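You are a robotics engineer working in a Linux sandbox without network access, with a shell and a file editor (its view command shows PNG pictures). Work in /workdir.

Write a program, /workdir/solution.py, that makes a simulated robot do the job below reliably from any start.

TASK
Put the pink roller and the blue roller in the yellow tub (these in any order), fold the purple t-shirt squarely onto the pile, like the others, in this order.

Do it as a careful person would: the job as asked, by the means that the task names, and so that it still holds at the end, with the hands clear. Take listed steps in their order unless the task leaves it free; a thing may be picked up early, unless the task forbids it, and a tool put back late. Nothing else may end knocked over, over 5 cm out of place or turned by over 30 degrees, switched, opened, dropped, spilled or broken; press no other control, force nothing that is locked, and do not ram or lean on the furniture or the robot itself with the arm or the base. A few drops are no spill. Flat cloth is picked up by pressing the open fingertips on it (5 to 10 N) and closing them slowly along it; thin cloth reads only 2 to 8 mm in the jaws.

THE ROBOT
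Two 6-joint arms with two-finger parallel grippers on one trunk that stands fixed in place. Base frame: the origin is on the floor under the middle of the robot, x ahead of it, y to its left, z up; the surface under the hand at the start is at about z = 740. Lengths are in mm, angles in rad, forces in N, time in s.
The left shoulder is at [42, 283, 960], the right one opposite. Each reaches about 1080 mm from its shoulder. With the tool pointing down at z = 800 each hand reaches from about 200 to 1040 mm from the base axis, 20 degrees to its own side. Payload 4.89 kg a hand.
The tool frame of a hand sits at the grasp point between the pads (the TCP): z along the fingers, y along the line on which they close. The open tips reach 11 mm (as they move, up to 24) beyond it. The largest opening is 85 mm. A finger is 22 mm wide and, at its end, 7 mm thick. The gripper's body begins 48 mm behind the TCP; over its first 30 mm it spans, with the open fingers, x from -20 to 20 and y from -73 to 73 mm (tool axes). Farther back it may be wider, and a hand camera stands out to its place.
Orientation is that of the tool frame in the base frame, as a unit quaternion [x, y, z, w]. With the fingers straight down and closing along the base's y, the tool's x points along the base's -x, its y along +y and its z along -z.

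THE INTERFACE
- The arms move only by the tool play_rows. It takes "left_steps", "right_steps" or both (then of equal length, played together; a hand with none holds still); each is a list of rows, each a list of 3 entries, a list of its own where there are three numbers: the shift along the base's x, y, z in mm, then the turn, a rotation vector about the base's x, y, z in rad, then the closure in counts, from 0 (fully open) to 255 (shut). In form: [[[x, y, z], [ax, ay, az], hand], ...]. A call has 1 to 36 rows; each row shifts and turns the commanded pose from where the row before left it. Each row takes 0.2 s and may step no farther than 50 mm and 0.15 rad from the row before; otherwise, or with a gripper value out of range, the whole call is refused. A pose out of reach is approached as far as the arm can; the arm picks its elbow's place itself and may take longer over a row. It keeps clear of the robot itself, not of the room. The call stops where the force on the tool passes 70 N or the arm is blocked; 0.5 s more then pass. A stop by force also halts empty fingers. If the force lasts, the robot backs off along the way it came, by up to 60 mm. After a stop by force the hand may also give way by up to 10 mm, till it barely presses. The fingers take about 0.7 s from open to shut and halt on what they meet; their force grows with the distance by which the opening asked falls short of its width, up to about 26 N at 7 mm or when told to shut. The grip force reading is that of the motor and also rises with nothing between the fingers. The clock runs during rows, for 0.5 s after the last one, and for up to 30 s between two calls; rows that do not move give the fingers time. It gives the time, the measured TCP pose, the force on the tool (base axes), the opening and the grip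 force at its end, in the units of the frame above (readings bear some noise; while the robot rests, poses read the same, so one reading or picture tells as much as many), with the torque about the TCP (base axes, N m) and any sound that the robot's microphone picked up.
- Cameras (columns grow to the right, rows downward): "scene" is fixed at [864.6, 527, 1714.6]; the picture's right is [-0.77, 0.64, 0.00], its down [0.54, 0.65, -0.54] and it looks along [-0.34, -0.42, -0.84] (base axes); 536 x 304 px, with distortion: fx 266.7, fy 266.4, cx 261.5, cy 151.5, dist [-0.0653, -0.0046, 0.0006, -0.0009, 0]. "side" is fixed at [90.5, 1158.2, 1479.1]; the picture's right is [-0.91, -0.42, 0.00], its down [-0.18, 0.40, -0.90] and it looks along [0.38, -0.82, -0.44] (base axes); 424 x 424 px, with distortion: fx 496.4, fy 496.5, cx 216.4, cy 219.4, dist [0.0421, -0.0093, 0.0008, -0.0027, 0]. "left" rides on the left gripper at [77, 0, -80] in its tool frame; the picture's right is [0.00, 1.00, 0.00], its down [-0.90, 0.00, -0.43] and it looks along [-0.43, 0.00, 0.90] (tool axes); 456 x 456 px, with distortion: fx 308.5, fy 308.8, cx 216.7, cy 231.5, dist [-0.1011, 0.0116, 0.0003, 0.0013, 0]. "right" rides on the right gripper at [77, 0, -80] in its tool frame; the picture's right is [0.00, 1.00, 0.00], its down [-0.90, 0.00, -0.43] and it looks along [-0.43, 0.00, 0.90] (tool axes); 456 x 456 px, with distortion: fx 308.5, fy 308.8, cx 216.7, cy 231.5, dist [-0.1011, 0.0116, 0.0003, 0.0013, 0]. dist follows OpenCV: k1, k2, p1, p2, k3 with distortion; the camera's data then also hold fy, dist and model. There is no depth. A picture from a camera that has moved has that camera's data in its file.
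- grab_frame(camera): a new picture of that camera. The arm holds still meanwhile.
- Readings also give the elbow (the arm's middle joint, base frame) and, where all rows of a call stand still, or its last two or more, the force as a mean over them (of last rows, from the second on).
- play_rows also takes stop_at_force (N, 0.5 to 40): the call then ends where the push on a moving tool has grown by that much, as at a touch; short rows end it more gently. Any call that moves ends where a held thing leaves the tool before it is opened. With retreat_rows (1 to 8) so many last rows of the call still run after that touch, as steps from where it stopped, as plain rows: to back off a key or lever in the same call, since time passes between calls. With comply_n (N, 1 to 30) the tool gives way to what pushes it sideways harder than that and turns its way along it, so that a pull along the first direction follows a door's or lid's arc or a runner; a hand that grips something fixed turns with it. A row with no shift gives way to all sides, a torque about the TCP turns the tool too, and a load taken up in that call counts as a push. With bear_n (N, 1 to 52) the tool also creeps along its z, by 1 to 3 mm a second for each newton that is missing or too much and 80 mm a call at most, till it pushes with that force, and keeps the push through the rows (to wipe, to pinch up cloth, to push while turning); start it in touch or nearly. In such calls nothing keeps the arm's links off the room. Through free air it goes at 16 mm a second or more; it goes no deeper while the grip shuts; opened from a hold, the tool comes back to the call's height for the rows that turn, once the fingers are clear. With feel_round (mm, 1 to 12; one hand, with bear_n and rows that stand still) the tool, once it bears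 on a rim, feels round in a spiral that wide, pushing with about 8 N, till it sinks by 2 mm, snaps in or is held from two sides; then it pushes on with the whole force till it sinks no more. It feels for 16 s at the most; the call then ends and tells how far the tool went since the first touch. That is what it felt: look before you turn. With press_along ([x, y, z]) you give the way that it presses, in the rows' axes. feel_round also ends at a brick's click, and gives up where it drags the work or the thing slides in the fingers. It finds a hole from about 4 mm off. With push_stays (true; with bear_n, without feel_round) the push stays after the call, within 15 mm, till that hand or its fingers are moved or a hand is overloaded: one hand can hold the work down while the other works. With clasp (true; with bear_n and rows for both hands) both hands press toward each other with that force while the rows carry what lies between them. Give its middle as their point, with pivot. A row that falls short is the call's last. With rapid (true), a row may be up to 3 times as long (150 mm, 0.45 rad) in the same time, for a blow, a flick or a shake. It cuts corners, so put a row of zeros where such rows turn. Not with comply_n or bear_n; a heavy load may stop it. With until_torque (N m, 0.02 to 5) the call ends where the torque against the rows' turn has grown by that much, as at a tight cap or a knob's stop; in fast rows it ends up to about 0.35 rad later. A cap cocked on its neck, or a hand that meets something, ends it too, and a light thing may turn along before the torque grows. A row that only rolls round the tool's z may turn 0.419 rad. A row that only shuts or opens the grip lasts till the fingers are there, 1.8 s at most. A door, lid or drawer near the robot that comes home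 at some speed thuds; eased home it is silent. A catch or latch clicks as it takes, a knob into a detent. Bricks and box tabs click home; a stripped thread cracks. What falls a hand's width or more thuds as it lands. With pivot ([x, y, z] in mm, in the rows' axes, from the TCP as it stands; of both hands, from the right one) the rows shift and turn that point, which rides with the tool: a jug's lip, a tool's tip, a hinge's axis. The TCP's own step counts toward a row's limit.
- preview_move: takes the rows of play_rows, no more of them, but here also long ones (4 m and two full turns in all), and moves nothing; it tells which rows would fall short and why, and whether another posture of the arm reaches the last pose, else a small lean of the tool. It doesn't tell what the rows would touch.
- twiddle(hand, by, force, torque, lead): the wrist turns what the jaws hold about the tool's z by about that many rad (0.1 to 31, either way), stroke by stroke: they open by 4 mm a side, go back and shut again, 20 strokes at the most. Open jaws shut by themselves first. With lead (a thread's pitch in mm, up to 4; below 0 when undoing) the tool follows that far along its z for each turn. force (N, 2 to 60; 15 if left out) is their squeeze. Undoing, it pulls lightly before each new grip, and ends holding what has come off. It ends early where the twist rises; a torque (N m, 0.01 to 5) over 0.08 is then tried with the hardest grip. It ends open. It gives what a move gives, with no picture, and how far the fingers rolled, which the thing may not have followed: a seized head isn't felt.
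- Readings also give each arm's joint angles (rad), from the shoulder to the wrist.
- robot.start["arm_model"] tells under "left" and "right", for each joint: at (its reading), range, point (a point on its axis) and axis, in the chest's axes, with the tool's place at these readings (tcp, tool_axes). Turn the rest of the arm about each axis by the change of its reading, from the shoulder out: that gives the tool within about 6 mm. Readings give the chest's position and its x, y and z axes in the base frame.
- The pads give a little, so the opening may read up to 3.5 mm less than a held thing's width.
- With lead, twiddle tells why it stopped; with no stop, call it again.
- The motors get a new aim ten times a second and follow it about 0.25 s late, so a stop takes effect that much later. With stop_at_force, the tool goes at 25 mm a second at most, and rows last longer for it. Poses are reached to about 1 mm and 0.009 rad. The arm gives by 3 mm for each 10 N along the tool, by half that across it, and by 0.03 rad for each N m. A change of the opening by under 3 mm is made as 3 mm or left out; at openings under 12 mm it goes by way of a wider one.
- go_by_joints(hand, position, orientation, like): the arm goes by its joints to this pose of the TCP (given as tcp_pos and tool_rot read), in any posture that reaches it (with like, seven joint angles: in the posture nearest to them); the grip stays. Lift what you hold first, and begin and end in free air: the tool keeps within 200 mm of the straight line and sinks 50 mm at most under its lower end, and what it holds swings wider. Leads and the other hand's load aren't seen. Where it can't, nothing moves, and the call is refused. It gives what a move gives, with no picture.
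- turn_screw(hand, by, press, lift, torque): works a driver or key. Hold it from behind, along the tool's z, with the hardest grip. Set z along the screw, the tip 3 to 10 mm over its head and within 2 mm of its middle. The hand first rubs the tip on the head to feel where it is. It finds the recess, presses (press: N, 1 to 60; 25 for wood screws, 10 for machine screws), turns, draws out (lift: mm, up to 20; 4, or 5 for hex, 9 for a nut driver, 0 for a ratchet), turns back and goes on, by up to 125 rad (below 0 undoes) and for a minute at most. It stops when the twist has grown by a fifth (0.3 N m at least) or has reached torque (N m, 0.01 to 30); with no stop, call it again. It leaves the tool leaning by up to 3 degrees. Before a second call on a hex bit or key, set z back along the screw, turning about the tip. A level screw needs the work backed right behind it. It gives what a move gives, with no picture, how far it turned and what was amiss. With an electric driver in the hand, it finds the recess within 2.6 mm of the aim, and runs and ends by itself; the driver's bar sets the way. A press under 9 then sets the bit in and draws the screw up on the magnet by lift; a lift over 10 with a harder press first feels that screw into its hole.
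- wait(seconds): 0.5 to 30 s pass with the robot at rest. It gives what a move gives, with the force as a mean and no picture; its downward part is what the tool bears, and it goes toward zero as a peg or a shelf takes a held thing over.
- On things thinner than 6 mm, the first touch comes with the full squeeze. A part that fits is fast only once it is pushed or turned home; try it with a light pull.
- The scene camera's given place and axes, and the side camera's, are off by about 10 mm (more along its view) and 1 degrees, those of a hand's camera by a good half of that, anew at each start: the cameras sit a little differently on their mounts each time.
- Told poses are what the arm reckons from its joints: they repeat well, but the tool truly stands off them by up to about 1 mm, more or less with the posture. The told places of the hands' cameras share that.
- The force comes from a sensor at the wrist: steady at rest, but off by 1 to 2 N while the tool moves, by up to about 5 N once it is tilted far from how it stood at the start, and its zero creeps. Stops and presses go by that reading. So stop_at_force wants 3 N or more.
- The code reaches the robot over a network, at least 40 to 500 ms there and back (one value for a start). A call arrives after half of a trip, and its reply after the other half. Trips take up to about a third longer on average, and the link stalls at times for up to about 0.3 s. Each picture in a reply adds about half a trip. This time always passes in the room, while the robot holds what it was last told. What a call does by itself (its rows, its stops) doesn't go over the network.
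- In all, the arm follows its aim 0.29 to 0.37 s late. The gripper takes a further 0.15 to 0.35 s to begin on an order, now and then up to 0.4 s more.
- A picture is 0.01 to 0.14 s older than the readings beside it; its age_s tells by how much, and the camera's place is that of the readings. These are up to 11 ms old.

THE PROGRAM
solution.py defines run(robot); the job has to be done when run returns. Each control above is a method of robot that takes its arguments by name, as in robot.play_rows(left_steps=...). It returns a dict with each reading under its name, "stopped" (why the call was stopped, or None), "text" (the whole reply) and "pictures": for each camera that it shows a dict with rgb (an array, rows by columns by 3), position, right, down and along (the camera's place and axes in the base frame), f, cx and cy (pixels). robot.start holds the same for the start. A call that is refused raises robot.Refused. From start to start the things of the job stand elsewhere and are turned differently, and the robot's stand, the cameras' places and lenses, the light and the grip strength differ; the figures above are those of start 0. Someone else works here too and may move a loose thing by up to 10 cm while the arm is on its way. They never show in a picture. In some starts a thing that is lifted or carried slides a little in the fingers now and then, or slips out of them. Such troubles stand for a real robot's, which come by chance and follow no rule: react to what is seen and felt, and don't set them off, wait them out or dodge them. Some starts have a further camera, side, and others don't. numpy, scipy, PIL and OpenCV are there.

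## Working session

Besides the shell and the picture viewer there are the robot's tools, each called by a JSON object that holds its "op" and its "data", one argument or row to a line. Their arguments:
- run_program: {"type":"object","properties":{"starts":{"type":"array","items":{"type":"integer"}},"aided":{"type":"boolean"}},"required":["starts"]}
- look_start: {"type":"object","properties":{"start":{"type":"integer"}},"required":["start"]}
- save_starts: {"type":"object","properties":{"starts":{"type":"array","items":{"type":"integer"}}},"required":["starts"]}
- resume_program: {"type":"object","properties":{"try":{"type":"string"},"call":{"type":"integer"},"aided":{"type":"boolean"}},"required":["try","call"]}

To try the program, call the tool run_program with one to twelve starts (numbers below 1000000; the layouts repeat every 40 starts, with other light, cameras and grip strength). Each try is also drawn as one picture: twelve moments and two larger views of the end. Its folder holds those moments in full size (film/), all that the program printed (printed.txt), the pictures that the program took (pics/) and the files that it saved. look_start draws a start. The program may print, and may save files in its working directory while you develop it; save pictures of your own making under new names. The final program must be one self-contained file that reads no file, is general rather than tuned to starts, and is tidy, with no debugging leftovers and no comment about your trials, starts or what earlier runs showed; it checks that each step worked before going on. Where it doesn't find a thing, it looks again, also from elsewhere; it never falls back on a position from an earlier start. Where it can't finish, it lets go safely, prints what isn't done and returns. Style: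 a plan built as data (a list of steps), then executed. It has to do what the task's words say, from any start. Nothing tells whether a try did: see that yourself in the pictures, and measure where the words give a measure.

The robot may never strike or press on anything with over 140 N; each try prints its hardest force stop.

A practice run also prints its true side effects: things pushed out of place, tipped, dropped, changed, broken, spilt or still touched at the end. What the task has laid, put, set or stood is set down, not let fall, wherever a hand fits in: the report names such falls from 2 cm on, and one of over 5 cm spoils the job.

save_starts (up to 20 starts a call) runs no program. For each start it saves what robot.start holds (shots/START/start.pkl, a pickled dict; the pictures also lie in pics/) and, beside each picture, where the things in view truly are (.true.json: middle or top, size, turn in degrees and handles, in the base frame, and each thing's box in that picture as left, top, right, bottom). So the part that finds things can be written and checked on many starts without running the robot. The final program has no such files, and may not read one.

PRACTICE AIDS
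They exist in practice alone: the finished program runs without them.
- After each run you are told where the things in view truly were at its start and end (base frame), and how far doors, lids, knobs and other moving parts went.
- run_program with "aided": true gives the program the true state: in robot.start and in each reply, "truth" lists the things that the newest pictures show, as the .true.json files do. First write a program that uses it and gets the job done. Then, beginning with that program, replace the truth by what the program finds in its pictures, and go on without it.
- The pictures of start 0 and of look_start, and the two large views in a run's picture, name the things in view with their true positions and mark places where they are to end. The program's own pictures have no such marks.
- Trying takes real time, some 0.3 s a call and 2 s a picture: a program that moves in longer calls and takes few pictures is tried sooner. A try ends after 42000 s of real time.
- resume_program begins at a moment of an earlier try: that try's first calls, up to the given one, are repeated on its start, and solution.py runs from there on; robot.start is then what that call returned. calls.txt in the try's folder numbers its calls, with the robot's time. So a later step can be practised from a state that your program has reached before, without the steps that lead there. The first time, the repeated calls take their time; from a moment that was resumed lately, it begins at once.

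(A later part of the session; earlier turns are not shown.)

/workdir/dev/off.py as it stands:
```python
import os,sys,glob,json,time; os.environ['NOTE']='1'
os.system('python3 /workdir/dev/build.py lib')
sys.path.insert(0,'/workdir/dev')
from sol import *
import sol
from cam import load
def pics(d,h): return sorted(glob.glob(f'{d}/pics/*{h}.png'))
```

{"op": "run_program", "data": {
  "starts": [267,307,279,271,259,257,274,240,242,245,253,262],
  "aided": false
}}

```text
start 267: the program ran to its end; ended at 447 s after 240 calls; force stops 0; side effects: none; picture: runs/029_start267/film.png
truly, at the start (base frame, mm): pink roller middle [702.0, -270.0, 756.0], turned 174.0 degrees; roller tub top [682.0, -600.0, 744.0], turned -81.0 degrees; blue roller middle [748.0, -358.0, 756.0], turned 158.0 degrees; purple pyjama t-shirt middle [911.0, 274.0, 770.0], its own corners (two of the hem, then the upper outer ends) [[981.0, 187.0, 746.0], [824.0, 210.0, 746.0], [873.0, 225.0, 759.0], [993.0, 281.0, 745.0]], the middle of its top edge [844.0, 314.0, 745.0], 22% lying open; yellow tub middle [682.0, -600.0, 765.0], turned -81.0 degrees; folded pink t-shirt middle [928.0, -630.0, 771.0], turned -89.0 degrees; folded green t-shirt middle [937.0, -626.0, 750.0], turned -91.0 degrees
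truly, at the end (base frame, mm): pink roller middle [684.0, -617.0, 760.0], turned 99.0 degrees; roller tub top [682.0, -600.0, 744.0], turned -81.0 degrees; blue roller middle [675.0, -563.0, 761.0], turned 99.0 degrees; purple pyjama t-shirt middle [922.0, -632.0, 794.0], its own corners (two of the hem, then the upper outer ends) [[1047.0, -582.0, 804.0], [1048.0, -686.0, 793.0], [928.0, -637.0, 799.0], [903.0, -616.0, 786.0]], the middle of its top edge [1024.0, -631.0, 794.0], 28% lying open; yellow tub middle [682.0, -600.0, 765.0], turned -81.0 degrees; white globe bulb middle [788.0, 514.0, 777.0], turned 90.0 degrees

start 307: the program ran to its end; ended at 592 s after 359 calls; force stops 0; side effects: none; picture: runs/029_start307/film.png
truly, at the start (base frame, mm): pink roller middle [702.0, -271.0, 756.0], turned 174.0 degrees; roller tub top [682.0, -600.0, 744.0], turned -81.0 degrees; blue roller middle [748.0, -358.0, 756.0], turned 158.0 degrees; purple pyjama t-shirt middle [911.0, 274.0, 770.0], its own corners (two of the hem, then the upper outer ends) [[981.0, 187.0, 746.0], [824.0, 210.0, 746.0], [873.0, 225.0, 759.0], [993.0, 281.0, 745.0]], the middle of its top edge [844.0, 314.0, 745.0], 22% lying open; yellow tub middle [682.0, -600.0, 765.0], turned -81.0 degrees
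truly, at the end (base frame, mm): pink roller middle [685.0, -643.0, 761.0], turned -81.0 degrees; roller tub top [682.0, -600.0, 744.0], turned -81.0 degrees; blue roller middle [672.0, -571.0, 761.0], turned 99.0 degrees; purple pyjama t-shirt middle [920.0, -625.0, 796.0], its own corners (two of the hem, then the upper outer ends) [[1060.0, -590.0, 789.0], [1040.0, -684.0, 791.0], [907.0, -577.0, 819.0], [909.0, -587.0, 805.0]], the middle of its top edge [1026.0, -620.0, 800.0], 27% lying open; yellow tub middle [682.0, -600.0, 765.0], turned -81.0 degrees; white globe bulb middle [788.0, 514.0, 777.0], turned 90.0 degrees
spread the t-shirt out: the left hand has no cloth
spread the t-shirt out: the left hand has no cloth
spread the t-shirt out: the left hand has no cloth

start 279: the program ran to its end; ended at 375 s after 232 calls; force stops 0; side effects: none; picture: runs/029_start279/film.png
truly, at the start (base frame, mm): pink roller middle [740.0, -180.0, 756.0], turned 6.0 degrees; roller tub top [692.0, -434.0, 744.0], turned -104.0 degrees; blue roller middle [712.0, -261.0, 756.0], turned 30.0 degrees; purple pyjama t-shirt middle [910.0, 365.0, 770.0], its own corners (two of the hem, then the upper outer ends) [[1020.0, 342.0, 746.0], [884.0, 261.0, 746.0], [912.0, 304.0, 759.0], [969.0, 422.0, 745.0]], the middle of its top edge [833.0, 354.0, 745.0], 22% lying open; yellow tub middle [692.0, -434.0, 765.0], turned -104.0 degrees; white laundry basket middle [918.0, 348.0, 770.0], turned 22.0 degrees; white globe bulb middle [788.0, 614.0, 777.0], turned 90.0 degrees; white globe bulb middle [868.0, 614.0, 777.0], turned 90.0 degrees; white globe bulb middle [948.0, 614.0, 777.0], turned 90.0 degrees; grey bulb tray middle [868.0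, 647.0, 751.0], turned -90.0 degrees
truly, at the end (base frame, mm): pink roller middle [698.0, -388.0, 761.0], turned 76.0 degrees; roller tub top [692.0, -434.0, 744.0], turned -104.0 degrees; blue roller middle [683.0, -456.0, 761.0], turned 76.0 degrees; purple pyjama t-shirt middle [922.0, -522.0, 795.0], its own corners (two of the hem, then the upper outer ends) [[1044.0, -484.0, 789.0], [1026.0, -571.0, 790.0], [920.0, -474.0, 798.0], [901.0, -489.0, 792.0]], the middle of its top edge [1032.0, -496.0, 797.0], 27% lying open; yellow tub middle [692.0, -434.0, 765.0], turned -104.0 degrees; white globe bulb middle [788.0, 614.0, 777.0], turned 90.0 degrees

start 271: the program ran to its end; ended at 499 s after 287 calls; force stops 0; side effects: none; picture: runs/029_start271/film.png
truly, at the start (base frame, mm): pink roller middle [641.0, -224.0, 756.0], turned 7.0 degrees; roller tub top [601.0, -537.0, 744.0], turned -68.0 degrees; blue roller middle [728.0, -357.0, 756.0], turned 149.0 degrees; purple pyjama t-shirt middle [881.0, 332.0, 770.0], its own corners (two of the hem, then the upper outer ends) [[987.0, 297.0, 746.0], [843.0, 231.0, 746.0], [875.0, 270.0, 759.0], [945.0, 382.0, 745.0]], the middle of its top edge [802.0, 329.0, 745.0], 22% lying open; white laundry basket middle [886.0, 313.0, 770.0], turned 16.0 degrees
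truly, at the end (base frame, mm): pink roller middle [608.0, -565.0, 761.0], turned -68.0 degrees; roller tub top [601.0, -537.0, 744.0], turned -68.0 degrees; blue roller middle [587.0, -510.0, 761.0], turned 112.0 degrees; purple pyjama t-shirt middle [872.0, -573.0, 795.0], its own corners (two of the hem, then the upper outer ends) [[991.0, -564.0, 794.0], [993.0, -647.0, 795.0], [879.0, -545.0, 802.0], [824.0, -541.0, 796.0]], the middle of its top edge [988.0, -568.0, 803.0], 27% lying open; yellow tub middle [601.0, -537.0, 765.0], turned -68.0 degrees; white globe bulb middle [738.0, 564.0, 777.0], turned 90.0 degrees; folded pink t-shirt middle [876.0, -578.0, 771.0], turned -91.0 degrees
spread the t-shirt out: the move ended early: stopped in row 5 (left hand): the arm was blocked (arm near the other arm); the commanded pose is now the measured one
spread the t-shirt out: the move ended early: stopped in row 5 (left hand): the arm was blocked (arm near the other arm); the commanded pose is now the measured one
spread the t-shirt out: the move ended early: stopped in row 5 (left hand): the arm was blocked (arm near the other arm); the commanded pose is now the measured one

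start 259: the program ran to its end; ended at 487 s after 223 calls; force stops 0; side effects: none; picture: runs/029_start259/film.png
truly, at the start (base frame, mm): pink roller middle [789.0, -246.0, 756.0], turned 28.0 degrees; roller tub top [686.0, -475.0, 744.0], turned -62.0 degrees; blue roller middle [713.0, -175.0, 756.0], turned 27.0 degrees; purple pyjama t-shirt middle [924.0, 385.0, 770.0], its own corners (two of the hem, then the upper outer ends) [[1019.0, 326.0, 746.0], [864.0, 296.0, 746.0], [905.0, 326.0, 759.0], [999.0, 418.0, 745.0]], the middle of its top edge [848.0, 401.0, 745.0], 22% lying open
truly, at the end (base frame, mm): pink roller middle [695.0, -499.0, 760.0], turned 116.0 degrees; roller tub top [686.0, -475.0, 744.0], turned -62.0 degrees; blue roller middle [671.0, -454.0, 761.0], turned -63.0 degrees; purple pyjama t-shirt middle [922.0, -528.0, 795.0], its own corners (two of the hem, then the upper outer ends) [[1045.0, -499.0, 797.0], [1006.0, -548.0, 796.0], [938.0, -479.0, 796.0], [938.0, -516.0, 786.0]], the middle of its top edge [1028.0, -502.0, 801.0], 26% lying open; yellow tub middle [686.0, -475.0, 765.0], turned -62.0 degrees; white globe bulb middle [788.0, 614.0, 777.0], turned 90.0 degrees; white globe bulb middle [788.0, 680.0, 777.0], turned 90.0 degrees; white globe bulb middle [868.0, 614.0, 777.0], turned 90.0 degrees

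start 257: the program ran to its end; ended at 574 s after 334 calls; force stops 0; side effects: none; picture: runs/029_start257/film.png
truly, at the start (base frame, mm): pink roller middle [452.0, -235.0, 756.0], turned 172.0 degrees; roller tub top [353.0, -483.0, 744.0], turned -94.0 degrees; blue roller middle [366.0, -293.0, 756.0], turned -27.0 degrees; purple pyjama t-shirt middle [573.0, 316.0, 770.0], its own corners (two of the hem, then the upper outer ends) [[678.0, 277.0, 746.0], [531.0, 217.0, 746.0], [565.0, 255.0, 759.0], [640.0, 364.0, 745.0]], the middle of its top edge [495.0, 317.0, 745.0], 22% lying open; folded pink t-shirt middle [578.0, -581.0, 771.0], turned -89.0 degrees; white laundry basket middle [578.0, 298.0, 770.0], turned 13.0 degrees; folded green t-shirt middle [586.0, -576.0, 750.0], turned -91.0 degrees; yellow tub middle [353.0, -483.0, 765.0], turned -94.0 degrees
truly, at the end (base frame, mm): pink roller middle [352.0, -455.0, 761.0], turned 86.0 degrees; roller tub top [353.0, -483.0, 744.0], turned -94.0 degrees; blue roller middle [348.0, -507.0, 761.0], turned 86.0 degrees; purple pyjama t-shirt middle [569.0, -573.0, 798.0], its own corners (two of the hem, then the upper outer ends) [[695.0, -552.0, 806.0], [698.0, -636.0, 802.0], [544.0, -534.0, 814.0], [586.0, -570.0, 787.0]], the middle of its top edge [658.0, -583.0, 798.0], 26% lying open; yellow tub middle [353.0, -483.0, 765.0], turned -94.0 degrees; folded pink t-shirt middle [578.0, -579.0, 771.0], turned -91.0 degrees; white laundry basket middle [578.0, 298.0, 770.0], turned 13.0 degrees; folded green t-shirt middle [586.0, -584.0, 750.0], turned -91.0 degrees; white globe bulb middle [438.0, 564.0, 777.0], turned 90.0 degrees; white globe bulb middle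 [518.0, 564.0, 777.0], turned 90.0 degrees; white globe bulb middle [598.0, 564.0, 777.0], turned 90.0 degrees; white globe bulb middle [438.0, 630.0, 777.0], turned 90.0 degrees; white globe bulb middle [518.0, 630.0, 777.0], turned 90.0 degrees; grey bulb tray middle [518.0, 597.0, 751.0], turned -90.0 degrees

start 274: the program ran to its end; ended at 338 s after 208 calls; force stops 0; side effects: none; picture: runs/029_start274/film.png
truly, at the start (base frame, mm): pink roller middle [535.0, -377.0, 756.0], turned 11.0 degrees; roller tub top [407.0, -627.0, 744.0], turned -102.0 degrees; blue roller middle [466.0, -380.0, 756.0], turned -145.0 degrees; purple pyjama t-shirt middle [718.0, 260.0, 770.0], its own corners (two of the hem, then the upper outer ends) [[813.0, 200.0, 746.0], [657.0, 171.0, 746.0], [698.0, 201.0, 759.0], [793.0, 293.0, 745.0]], the middle of its top edge [641.0, 276.0, 745.0], 22% lying open; yellow tub middle [407.0, -627.0, 765.0], turned -102.0 degrees; folded pink t-shirt middle [678.0, -681.0, 771.0], turned -89.0 degrees; folded green t-shirt middle [687.0, -676.0, 750.0], turned -91.0 degrees; white laundry basket middle [718.0, 241.0, 770.0], turned 2.0 degrees
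truly, at the end (base frame, mm): pink roller middle [409.0, -601.0, 760.0], turned -101.0 degrees; roller tub top [407.0, -627.0, 744.0], turned -102.0 degrees; blue roller middle [401.0, -649.0, 761.0], turned 78.0 degrees; purple pyjama t-shirt middle [672.0, -678.0, 794.0], its own corners (two of the hem, then the upper outer ends) [[790.0, -654.0, 789.0], [796.0, -722.0, 796.0], [699.0, -675.0, 801.0], [693.0, -697.0, 786.0]], the middle of its top edge [773.0, -703.0, 794.0], 28% lying open; yellow tub middle [407.0, -627.0, 765.0], turned -102.0 degrees; white globe bulb middle [538.0, 464.0, 777.0], turned 90.0 degrees; white globe bulb middle [618.0, 464.0, 777.0], turned 90.0 degrees; white globe bulb middle [538.0, 530.0, 777.0], turned 90.0 degrees; folded pink t-shirt middle [678.0, -677.0, 771.0], turned -91.0 degrees; white globe bulb middle [618.0, 530.0, 777.0], turned 90.0 degrees; white globe bulb middle [698.0, 464.0, 777.0], turned 90.0 degrees; folded green t-shirt middle [686.0, -682.0, 750.0], turned -91.0 degrees; grey bulb tray middle [618.0, 497.0, 751.0], turned -90.0 degrees; white laundry basket middle [718.0, 241.0, 770.0], turned 2.0 degrees; white globe bulb middle [698.0, 530.0, 777.0], turned 90.0 degrees

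start 240: the program ran to its end; ended at 440 s after 247 calls; force stops 0; side effects: none; picture: runs/029_start240/film.png
truly, at the start (base frame, mm): pink roller middle [541.0, -128.0, 756.0], turned 36.0 degrees; roller tub top [494.0, -425.0, 744.0], turned -94.0 degrees; blue roller middle [603.0, -268.0, 756.0], turned -167.0 degrees; purple pyjama t-shirt middle [746.0, 463.0, 770.0], its own corners (two of the hem, then the upper outer ends) [[837.0, 398.0, 746.0], [680.0, 378.0, 746.0], [723.0, 406.0, 759.0], [823.0, 492.0, 745.0]], the middle of its top edge [671.0, 484.0, 745.0], 22% lying open; yellow tub middle [494.0, -425.0, 765.0], turned -94.0 degrees; folded pink t-shirt middle [778.0, -481.0, 771.0], turned -89.0 degrees; folded green t-shirt middle [786.0, -476.0, 750.0], turned -91.0 degrees
truly, at the end (base frame, mm): pink roller middle [493.0, -398.0, 761.0], turned 87.0 degrees; roller tub top [494.0, -425.0, 744.0], turned -94.0 degrees; blue roller middle [489.0, -451.0, 761.0], turned 87.0 degrees; purple pyjama t-shirt middle [773.0, -483.0, 795.0], its own corners (two of the hem, then the upper outer ends) [[913.0, -425.0, 793.0], [897.0, -513.0, 790.0], [776.0, -456.0, 797.0], [725.0, -418.0, 804.0]], the middle of its top edge [885.0, -479.0, 799.0], 27% lying open; yellow tub middle [494.0, -425.0, 765.0], turned -94.0 degrees; white globe bulb middle [638.0, 664.0, 777.0], turned 90.0 degrees; white laundry basket middle [746.0, 444.0, 770.0], turned -2.0 degrees; folded pink t-shirt middle [780.0, -480.0, 771.0], turned -90.0 degrees; folded green t-shirt middle [783.0, -484.0, 750.0], turned -91.0 degrees; white globe bulb middle [718.0, 664.0, 777.0], turned 90.0 degrees; white globe bulb middle [638.0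, 730.0, 777.0], turned 90.0 degrees

start 242: the program ran to its end; ended at 338 s after 210 calls; force stops 0; side effects: none; picture: runs/029_start242/film.png
truly, at the start (base frame, mm): pink roller middle [628.0, -197.0, 756.0], turned 160.0 degrees; roller tub top [536.0, -416.0, 744.0], turned -91.0 degrees; blue roller middle [567.0, -205.0, 756.0], turned 21.0 degrees; purple pyjama t-shirt middle [767.0, 433.0, 770.0], its own corners (two of the hem, then the upper outer ends) [[863.0, 374.0, 746.0], [707.0, 344.0, 746.0], [748.0, 374.0, 759.0], [842.0, 466.0, 745.0]], the middle of its top edge [691.0, 449.0, 745.0], 22% lying open; white laundry basket middle [768.0, 414.0, 770.0], turned 2.0 degrees; yellow tub middle [536.0, -416.0, 765.0], turned -91.0 degrees; folded pink t-shirt middle [778.0, -481.0, 771.0], turned -89.0 degrees
truly, at the end (base frame, mm): pink roller middle [531.0, -384.0, 761.0], turned 89.0 degrees; roller tub top [536.0, -416.0, 744.0], turned -91.0 degrees; blue roller middle [531.0, -439.0, 761.0], turned 89.0 degrees; purple pyjama t-shirt middle [781.0, -472.0, 796.0], its own corners (two of the hem, then the upper outer ends) [[886.0, -435.0, 801.0], [898.0, -515.0, 795.0], [793.0, -426.0, 807.0], [780.0, -431.0, 798.0]], the middle of its top edge [887.0, -488.0, 797.0], 25% lying open; yellow tub middle [536.0, -416.0, 765.0], turned -91.0 degrees; white globe bulb middle [638.0, 664.0, 777.0], turned 90.0 degrees; folded pink t-shirt middle [782.0, -475.0, 771.0], turned -90.0 degrees; white laundry basket middle [768.0, 414.0, 770.0], turned 2.0 degrees; folded green t-shirt middle [786.0, -479.0, 750.0], turned -91.0 degrees; white globe bulb middle [718.0, 664.0, 777.0], turned 90.0 degrees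; white globe bulb middle [638.0, 730.0, 777.0], turned 90.0 degrees

start 245: the program ran to its end; ended at 365 s after 224 calls; force stops 0; side effects: none; picture: runs/029_start245/film.png
truly, at the start (base frame, mm): pink roller middle [723.0, -193.0, 756.0], turned 6.0 degrees; roller tub top [612.0, -398.0, 744.0], turned -108.0 degrees; blue roller middle [660.0, -159.0, 756.0], turned -2.0 degrees; purple pyjama t-shirt middle [849.0, 434.0, 770.0], its own corners (two of the hem, then the upper outer ends) [[932.0, 359.0, 746.0], [774.0, 357.0, 746.0], [819.0, 380.0, 759.0], [929.0, 454.0, 745.0]], the middle of its top edge [777.0, 463.0, 745.0], 22% lying open; yellow tub middle [612.0, -398.0, 765.0], turned -108.0 degrees; folded pink t-shirt middle [878.0, -481.0, 771.0], turned -89.0 degrees
truly, at the end (base frame, mm): pink roller middle [621.0, -370.0, 761.0], turned 72.0 degrees; roller tub top [612.0, -398.0, 744.0], turned -108.0 degrees; blue roller middle [603.0, -428.0, 761.0], turned -108.0 degrees; purple pyjama t-shirt middle [870.0, -479.0, 795.0], its own corners (two of the hem, then the upper outer ends) [[987.0, -451.0, 791.0], [959.0, -506.0, 791.0], [889.0, -454.0, 813.0], [867.0, -437.0, 798.0]], the middle of its top edge [973.0, -463.0, 794.0], 27% lying open; yellow tub middle [612.0, -398.0, 765.0], turned -108.0 degrees; white globe bulb middle [738.0, 664.0, 777.0], turned 90.0 degrees; white laundry basket middle [847.0, 415.0, 770.0], turned -8.0 degrees; folded pink t-shirt middle [876.0, -479.0, 771.0], turned -91.0 degrees

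start 253: the program ran to its end; ended at 397 s after 225 calls; force stops 0; side effects: none; picture: runs/029_start253/film.png
truly, at the start (base frame, mm): pink roller middle [654.0, -121.0, 756.0], turned -163.0 degrees; roller tub top [530.0, -423.0, 744.0], turned -116.0 degrees; blue roller middle [648.0, -247.0, 756.0], turned 164.0 degrees; purple pyjama t-shirt middle [766.0, 428.0, 770.0], its own corners (two of the hem, then the upper outer ends) [[846.0, 350.0, 746.0], [687.0, 355.0, 746.0], [734.0, 376.0, 759.0], [846.0, 445.0, 745.0]], the middle of its top edge [695.0, 461.0, 745.0], 22% lying open; white laundry basket middle [762.0, 410.0, 770.0], turned -11.0 degrees; yellow tub middle [530.0, -423.0, 765.0], turned -116.0 degrees; folded pink t-shirt middle [778.0, -481.0, 771.0], turned -89.0 degrees; folded green t-shirt middle [787.0, -476.0, 750.0], turned -91.0 degrees; white globe bulb middle [638.0, 664.0, 777.0], turned 90.0 degrees
truly, at the end (base frame, mm): pink roller middle [540.0, -395.0, 761.0], turned 64.0 degrees; roller tub top [530.0, -423.0, 744.0], turned -116.0 degrees; blue roller middle [512.0, -448.0, 761.0], turned -116.0 degrees; purple pyjama t-shirt middle [777.0, -482.0, 796.0], its own corners (two of the hem, then the upper outer ends) [[883.0, -464.0, 790.0], [888.0, -533.0, 790.0], [733.0, -515.0, 790.0], [797.0, -423.0, 791.0]], the middle of its top edge [881.0, -509.0, 799.0], 26% lying open; yellow tub middle [530.0, -423.0, 765.0], turned -116.0 degrees; white globe bulb middle [638.0, 664.0, 777.0], turned 90.0 degrees; white laundry basket middle [762.0, 410.0, 770.0], turned -11.0 degrees; folded pink t-shirt middle [782.0, -476.0, 771.0], turned -91.0 degrees; folded green t-shirt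 middle [786.0, -481.0, 750.0], turned -91.0 degrees; white globe bulb middle [718.0, 664.0, 777.0], turned 90.0 degrees; white globe bulb middle [638.0, 730.0, 777.0], turned 90.0 degrees

start 262: the program ran to its end; ended at 352 s after 222 calls; force stops 0; side effects: none; picture: runs/029_start262/film.png
truly, at the start (base frame, mm): pink roller middle [715.0, -127.0, 756.0], turned -25.0 degrees; roller tub top [616.0, -450.0, 744.0], turned -107.0 degrees; blue roller middle [756.0, -268.0, 756.0], turned -15.0 degrees; purple pyjama t-shirt middle [891.0, 430.0, 770.0], its own corners (two of the hem, then the upper outer ends) [[983.0, 366.0, 746.0], [826.0, 344.0, 746.0], [868.0, 373.0, 759.0], [967.0, 460.0, 745.0]], the middle of its top edge [815.0, 450.0, 745.0], 22% lying open; yellow tub middle [616.0, -450.0, 765.0], turned -107.0 degrees
truly, at the end (base frame, mm): pink roller middle [616.0, -424.0, 761.0], turned -106.0 degrees; roller tub top [616.0, -450.0, 744.0], turned -107.0 degrees; blue roller middle [603.0, -473.0, 761.0], turned 73.0 degrees; purple pyjama t-shirt middle [876.0, -476.0, 796.0], its own corners (two of the hem, then the upper outer ends) [[997.0, -386.0, 782.0], [969.0, -493.0, 797.0], [870.0, -440.0, 802.0], [865.0, -447.0, 793.0]], the middle of its top edge [976.0, -456.0, 794.0], 26% lying open; yellow tub middle [616.0, -450.0, 765.0], turned -107.0 degrees; white globe bulb middle [738.0, 664.0, 777.0], turned 90.0 degrees; folded pink t-shirt middle [885.0, -477.0, 771.0], turned -91.0 degrees
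```

```bash
cd /workdir && cp solution.py final_029.py && cat dev/fin.py && python3 dev/fin.py end runs/029_*
```

```text
# fin.py look|end run-dirs: pictures of a run of the final build, without a log
exec(open('/workdir/dev/states.py').read())
sol.note=lambda *a:None
from multiprocessing import Pool
def read(d):
    calls=[l.split() for l in open(d+'/calls.txt')]; G=[(int(c[0]),float(c[1])) for c in calls if c[3]=='grab_frame']
    files=sorted((f for f in glob.glob(d+'/pics/*.png') if not os.path.basename(f).startswith('000')),key=lambda f:int(os.path.basename(f).split('_')[0]))
    hand=lambda f:f[:-4].split('_')[-1]; eyes=each(lambda h:Eye())
    P=each(lambda h:[Picture(load(f[:-4]),eyes[h]) for f in files[:12] if hand(f)==h])
    for h in HANDS: eyes[h].calibrate(P[h])
    edge=table_edge([P[h][-1] for h in HANDS]); out=[]; k=12
    while k<min(len(files),len(G)):
        four=k+3<len(G) and [hand(f) for f in files[k:k+4]]==['left','right']*2 and G[k+1][0]==G[k][0]+1 and G[k+3][0]==G[k][0]+4
        fs=files[k:k+(4 if four else 1)]; pos=np.mean([load(f[:-4])['position'] for f in fs],0)
        out.append(dict(files=fs,eyes=eyes,edge=edge,middle=pos[1],n=G[k][0],t=G[k][1],dir=d,truth=None,kind='look' if four else hand(fs[0]),pos=pos)); k+=len(fs)
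    return out
def looks(d):
    S=read(d); first=next(i for i,s in enumerate(S) if s['kind']=='left'); m=next((s['middle'] for s in S if s['kind']=='look'),0)
    lo,hi=float(os.environ.get('T0',0)),float(os.environ.get('T1',1e9))
    return [show(dict(s,middle=m),3.5) for s in S[first:] if lo<=s['t']<=hi and s['pos'][2]>1000]
def end(d):
    S=read(d); last=max([i for i,s in enumerate(S) if s['kind']=='look'],default=None)
    if last is None: return None
    before=[s for s in S[:last] if s['kind']=='right' and s['pos'][2]>1000][-1]; after=[s for s in S[last+1:] if s['kind']=='right']
    p=pictures(before)[0]; p,b=find_blob([p],[PINK,GREEN],30,25000,90000)
    if p is None or not after: return None
    pile=squared(fit_box(p,b,PILE_LEVELS)[0]); pc=pile.centre+[2,2]
    on=[s for s in after if np.linalg.norm(s['pos']-before['pos'])<6] or after[:1]; ims=[]
    for s in (on[-1],):
        pic=pictures(s); c=Cloth(pic,pc-250,pc+250,53); lo=np.round(pc-150); im=render(pic,lo,lo+300,1.,53); box=squared(bounding_box(c.points))
        cv2.polylines(im,[(corners(Box(pc,pile.yaw,np.array([122,107.5])))-lo)[:,::-1].astype('i4')],True,(0,255,0),1)
        q=turned(c.points-pc,-pile.yaw); m=turned(c.grid[c.motif]-box.centre,-box.yaw)
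        print(d[5:],'size %.0fx%.0f'%tuple(2*box.half),'fill %.2f'%(c.area/4/box.half.prod()),'turn %.0f deg'%np.degrees(box.yaw-pile.yaw),'beyond pile edges',np.round([-q[:,0].min()-122,q[:,0].max()-122,-q[:,1].min()-107.5,q[:,1].max()-107.5]),'motif y',np.median(m[:,1]).round() if len(m) else None)
        cv2.putText(im,d.split('start')[-1],(2,11),0,.4,(0,255,255),1)
    return im
if sys.argv[1]=='look': tile(sum(Pool(2).map(looks,sys.argv[2:]),[])[:48],8)
else: tile([i for i in Pool(2).map(end,sys.argv[2:]) if i is not None],4)
029_start240 size 254x200 fill 0.91 turn 3 deg beyond pile edges [-1.  8. -6. -4.] motif y -0.0
029_start242 size 240x208 fill 0.92 turn -1 deg beyond pile edges [-5.  3. -5. -3.] motif y -12.0
029_start262 size 256x202 fill 0.91 turn 2 deg beyond pile edges [-3. 12. -4. -1.] motif y 12.0
029_start267 size 241x215 fill 0.89 turn -4 deg beyond pile edges [-8.  6.  4. -3.] motif y -6.0
029_start271 size 244x220 fill 0.90 turn 2 deg beyond pile edges [-7.  7. -2.  8.] motif y 8.0
029_start274 size 240x208 fill 0.93 turn -2 deg beyond pile edges [-0. -2. -2. -5.] motif y -6.0
029_start245 size 237x210 fill 0.92 turn 2 deg beyond pile edges [-4. -2. -1. -0.] motif y 12.0
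029_start253 size 242x210 fill 0.92 turn 1 deg beyond pile edges [-2.  1.  0. -5.] motif y -9.0
029_start257 size 248x208 fill 0.88 turn 2 deg beyond pile edges [-1.  9. -7.  1.] motif y -2.0
029_start259 size 248x214 fill 0.90 turn 6 deg beyond pile edges [-10.  12.   3.  13.] motif y 11.0
029_start279 size 240x223 fill 0.89 turn 3 deg beyond pile edges [ 4. -6. -3. 13.] motif y 11.0
029_start307 size 245x218 fill 0.88 turn -2 deg beyond pile edges [-4.  7.  3. -2.] motif y 1.0
```

View /workdir/v/a.png

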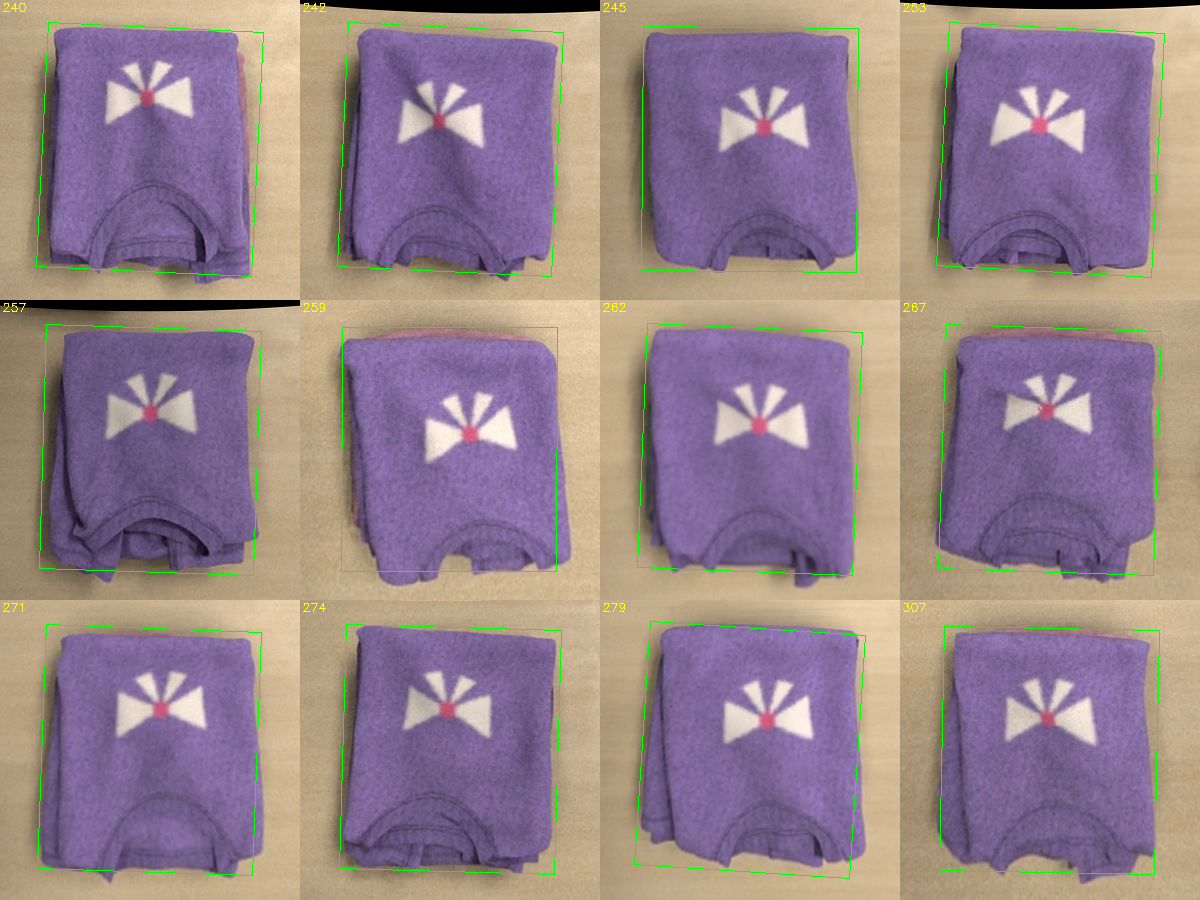

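View /workdir/runs/029_start271/film.png

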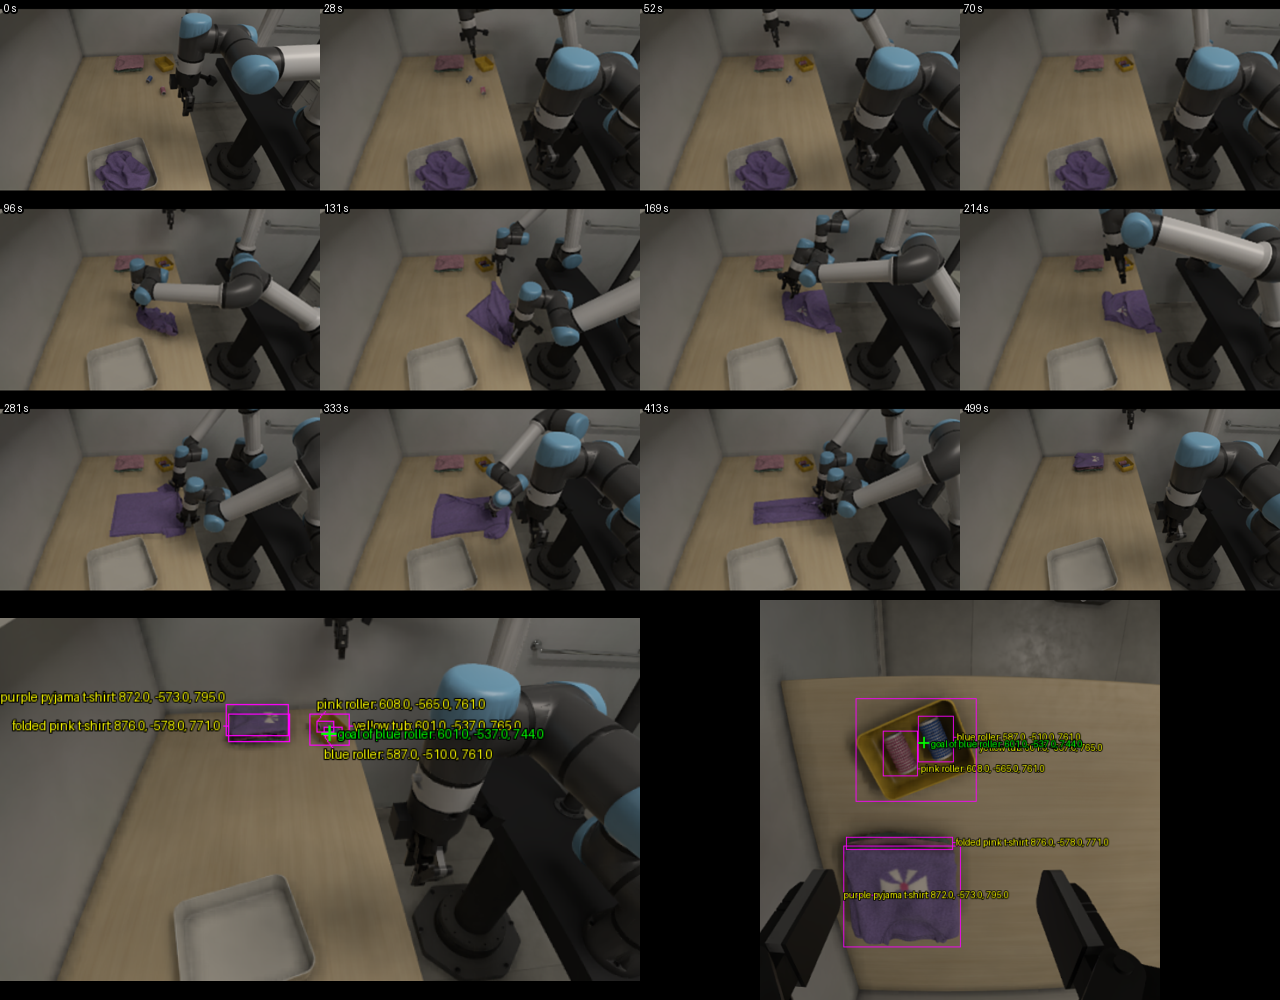

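```bash
cd /workdir && cat dev/states.py && cat dev/ed.py && cat dev/x2.py
```

```text
exec(open('/workdir/dev/off.py').read())
import pickle,re
def states(d):
    J=pickle.load(open(d+'/job.pkl','rb')); L=open(d+'/log.txt').read().split('\n'); out=[]
    eyes=each(lambda h:Eye())
    for h in HANDS: eyes[h].offset,eyes[h].wood=J[h][0],list(J[h][1])
    files=sorted(f for f in glob.glob(d+'/pics/*.png') if not os.path.basename(f).startswith('000')); k=0; truth=neck=None; t=n=0; step=''; looked=False
    for l in L:
        m=re.match(r'#(\d+) t=([\d.]+)',l)
        if m: n,t=int(m[1]),float(m[2]); looked=False
        m=re.match(r'#(\d+) picture (\w+)',l)
        if m: k+=1; n=int(m[1])
        if l.startswith('STEP'): step=l[5:]
        if 'TRUTH purple' in l:
            truth=np.array(eval(re.sub(r'(?<=[\d)]) (?=[-\d(])',',',l[l.index('('):l.index('neck')])),float)
            neck=np.array(l[l.index('neck')+6:l.index(') open')].split(),float)
        base=dict(truth=truth,neck=neck,eyes=eyes,edge=J['edge'],dir=d,t=t,n=n,step=step)
        if l.startswith('LOOKED'):
            w=l.split(); out.append(dict(base,files=files[k-int(w[1]):k],middle=float(w[3]),kind='look')); looked=True
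        if l.startswith('package') and step.startswith('lay') and not looked: out.append(dict(base,files=files[k-1:k],middle=J['middle'],kind='pile'))
    return out
def pictures(s): return [Picture(load(f[:-4]),s['eyes'][f[:-4].split('_')[-1]]) for f in s['files']]
def render(P,lo,hi,cell=2.,height=4):
    g=np.stack(np.meshgrid(np.arange(lo[0],hi[0],cell),np.arange(lo[1],hi[1],cell),indexing='ij'),-1); acc=0;W=1e-9
    for p in P:
        at=p.pixels(g,height).astype('f4'); ok=~ndimage.binary_dilation(ndimage.binary_opening(p.mask(UNKNOWN),iterations=3),iterations=8)
        w=cv2.remap(ok.astype('f4'),at[...,0],at[...,1],1)[...,None]/(1+((g-p.mounted()[0][:2])**2).sum(-1,keepdims=True)/250**2)**4
        r0,b0,l0=np.median(p.eye.wood,0); gain=200/np.exp(l0)*np.array([1,np.exp(r0-.12),np.exp(r0-b0-.34)])
        acc=acc+w*cv2.remap(p.rgb,at[...,0],at[...,1],2)*gain; W=W+w
    return np.clip(acc/W,0,255).astype('u1')[...,::-1].copy()
def tile(ims,cols,out='/workdir/v/a.png'):
    while len(ims)%cols: ims.append(ims[0]*0)
    cv2.imwrite(out,np.vstack([np.hstack(ims[i:i+cols]) for i in range(0,len(ims),cols)]))
def show(s,cell=3.,half=(290,330),centre=None,height=4):
    c=np.array((s['edge']+half[0]-40,s['middle']) if centre is None else centre,float); lo=np.round(c-half)
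    im=render(pictures(s),lo,lo+2*np.array(half),cell,height)
    if s['truth'] is not None:
        for i,p in enumerate([*s['truth'],s['neck']]):
            cv2.circle(im,tuple(int(v) for v in ((p[:2]-lo)/cell)[::-1]),2,[(0,0,255),(0,140,255),(0,255,0),(255,255,0),(255,255,255)][i],-1)
    cv2.putText(im,f"{s['dir'].split('start')[-1]} #{s['n']} t{s['t']:.0f}",(2,11),0,.4,(0,255,255),1); return im
def sub(f,a,b,cnt=1):
    s=open(f).read(); assert s.count(a)>=1,(f,a); open(f,'w').write(s.replace(a,b,cnt))
def between(f,a,b,new):
    s=open(f).read(); i=s.index(a); j=s.index(b,i) if b else len(s); open(f,'w').write(s[:i]+new+s[j:])
p1,p2,p3,p4=[f'/workdir/src/p{i}.py' for i in (1,2,3,4)]
TIME_LIMIT=800
def dump(job):
    import pickle; pickle.dump({k:v for k,v in job.__dict__.items() if k in('edge','middle','wall')}|{h:(job.rig.eyes[h].offset,job.rig.eyes[h].wood) for h in HANDS},open('job.pkl','wb'))
class Late(Exception): pass
def run(robot):
    import traceback
    robot=Spy(robot); job=Job(robot); look=job.rig.look
    def timed(h):
        if job.rig.reading['t']>TIME_LIMIT: raise Late()
        return look(h)
    job.rig.look=timed
    def wrap(st):
        def act(job,*a):
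            note('JOB',robot.n,repr({k:[np.asarray(x).tolist() for x in v] if isinstance(v,tuple) else v for k,v in job.__dict__.items() if k not in('rig','rollers')}).replace('np.float64',''))
            if job.edge: dump(job)
            st.action(job,*a)
        return st._replace(action=act)
    try: note('UNDONE',[s.name for s in execute(job,[wrap(s) for s in PLAN])]); robot.side()
    except Exception: note('CRASH',traceback.format_exc())
    dump(job)
```

```bash
cd /workdir && T0=140 python3 dev/fin.py look runs/029_start253 runs/029_start274 runs/029_start279
```

```text
(no output)
```

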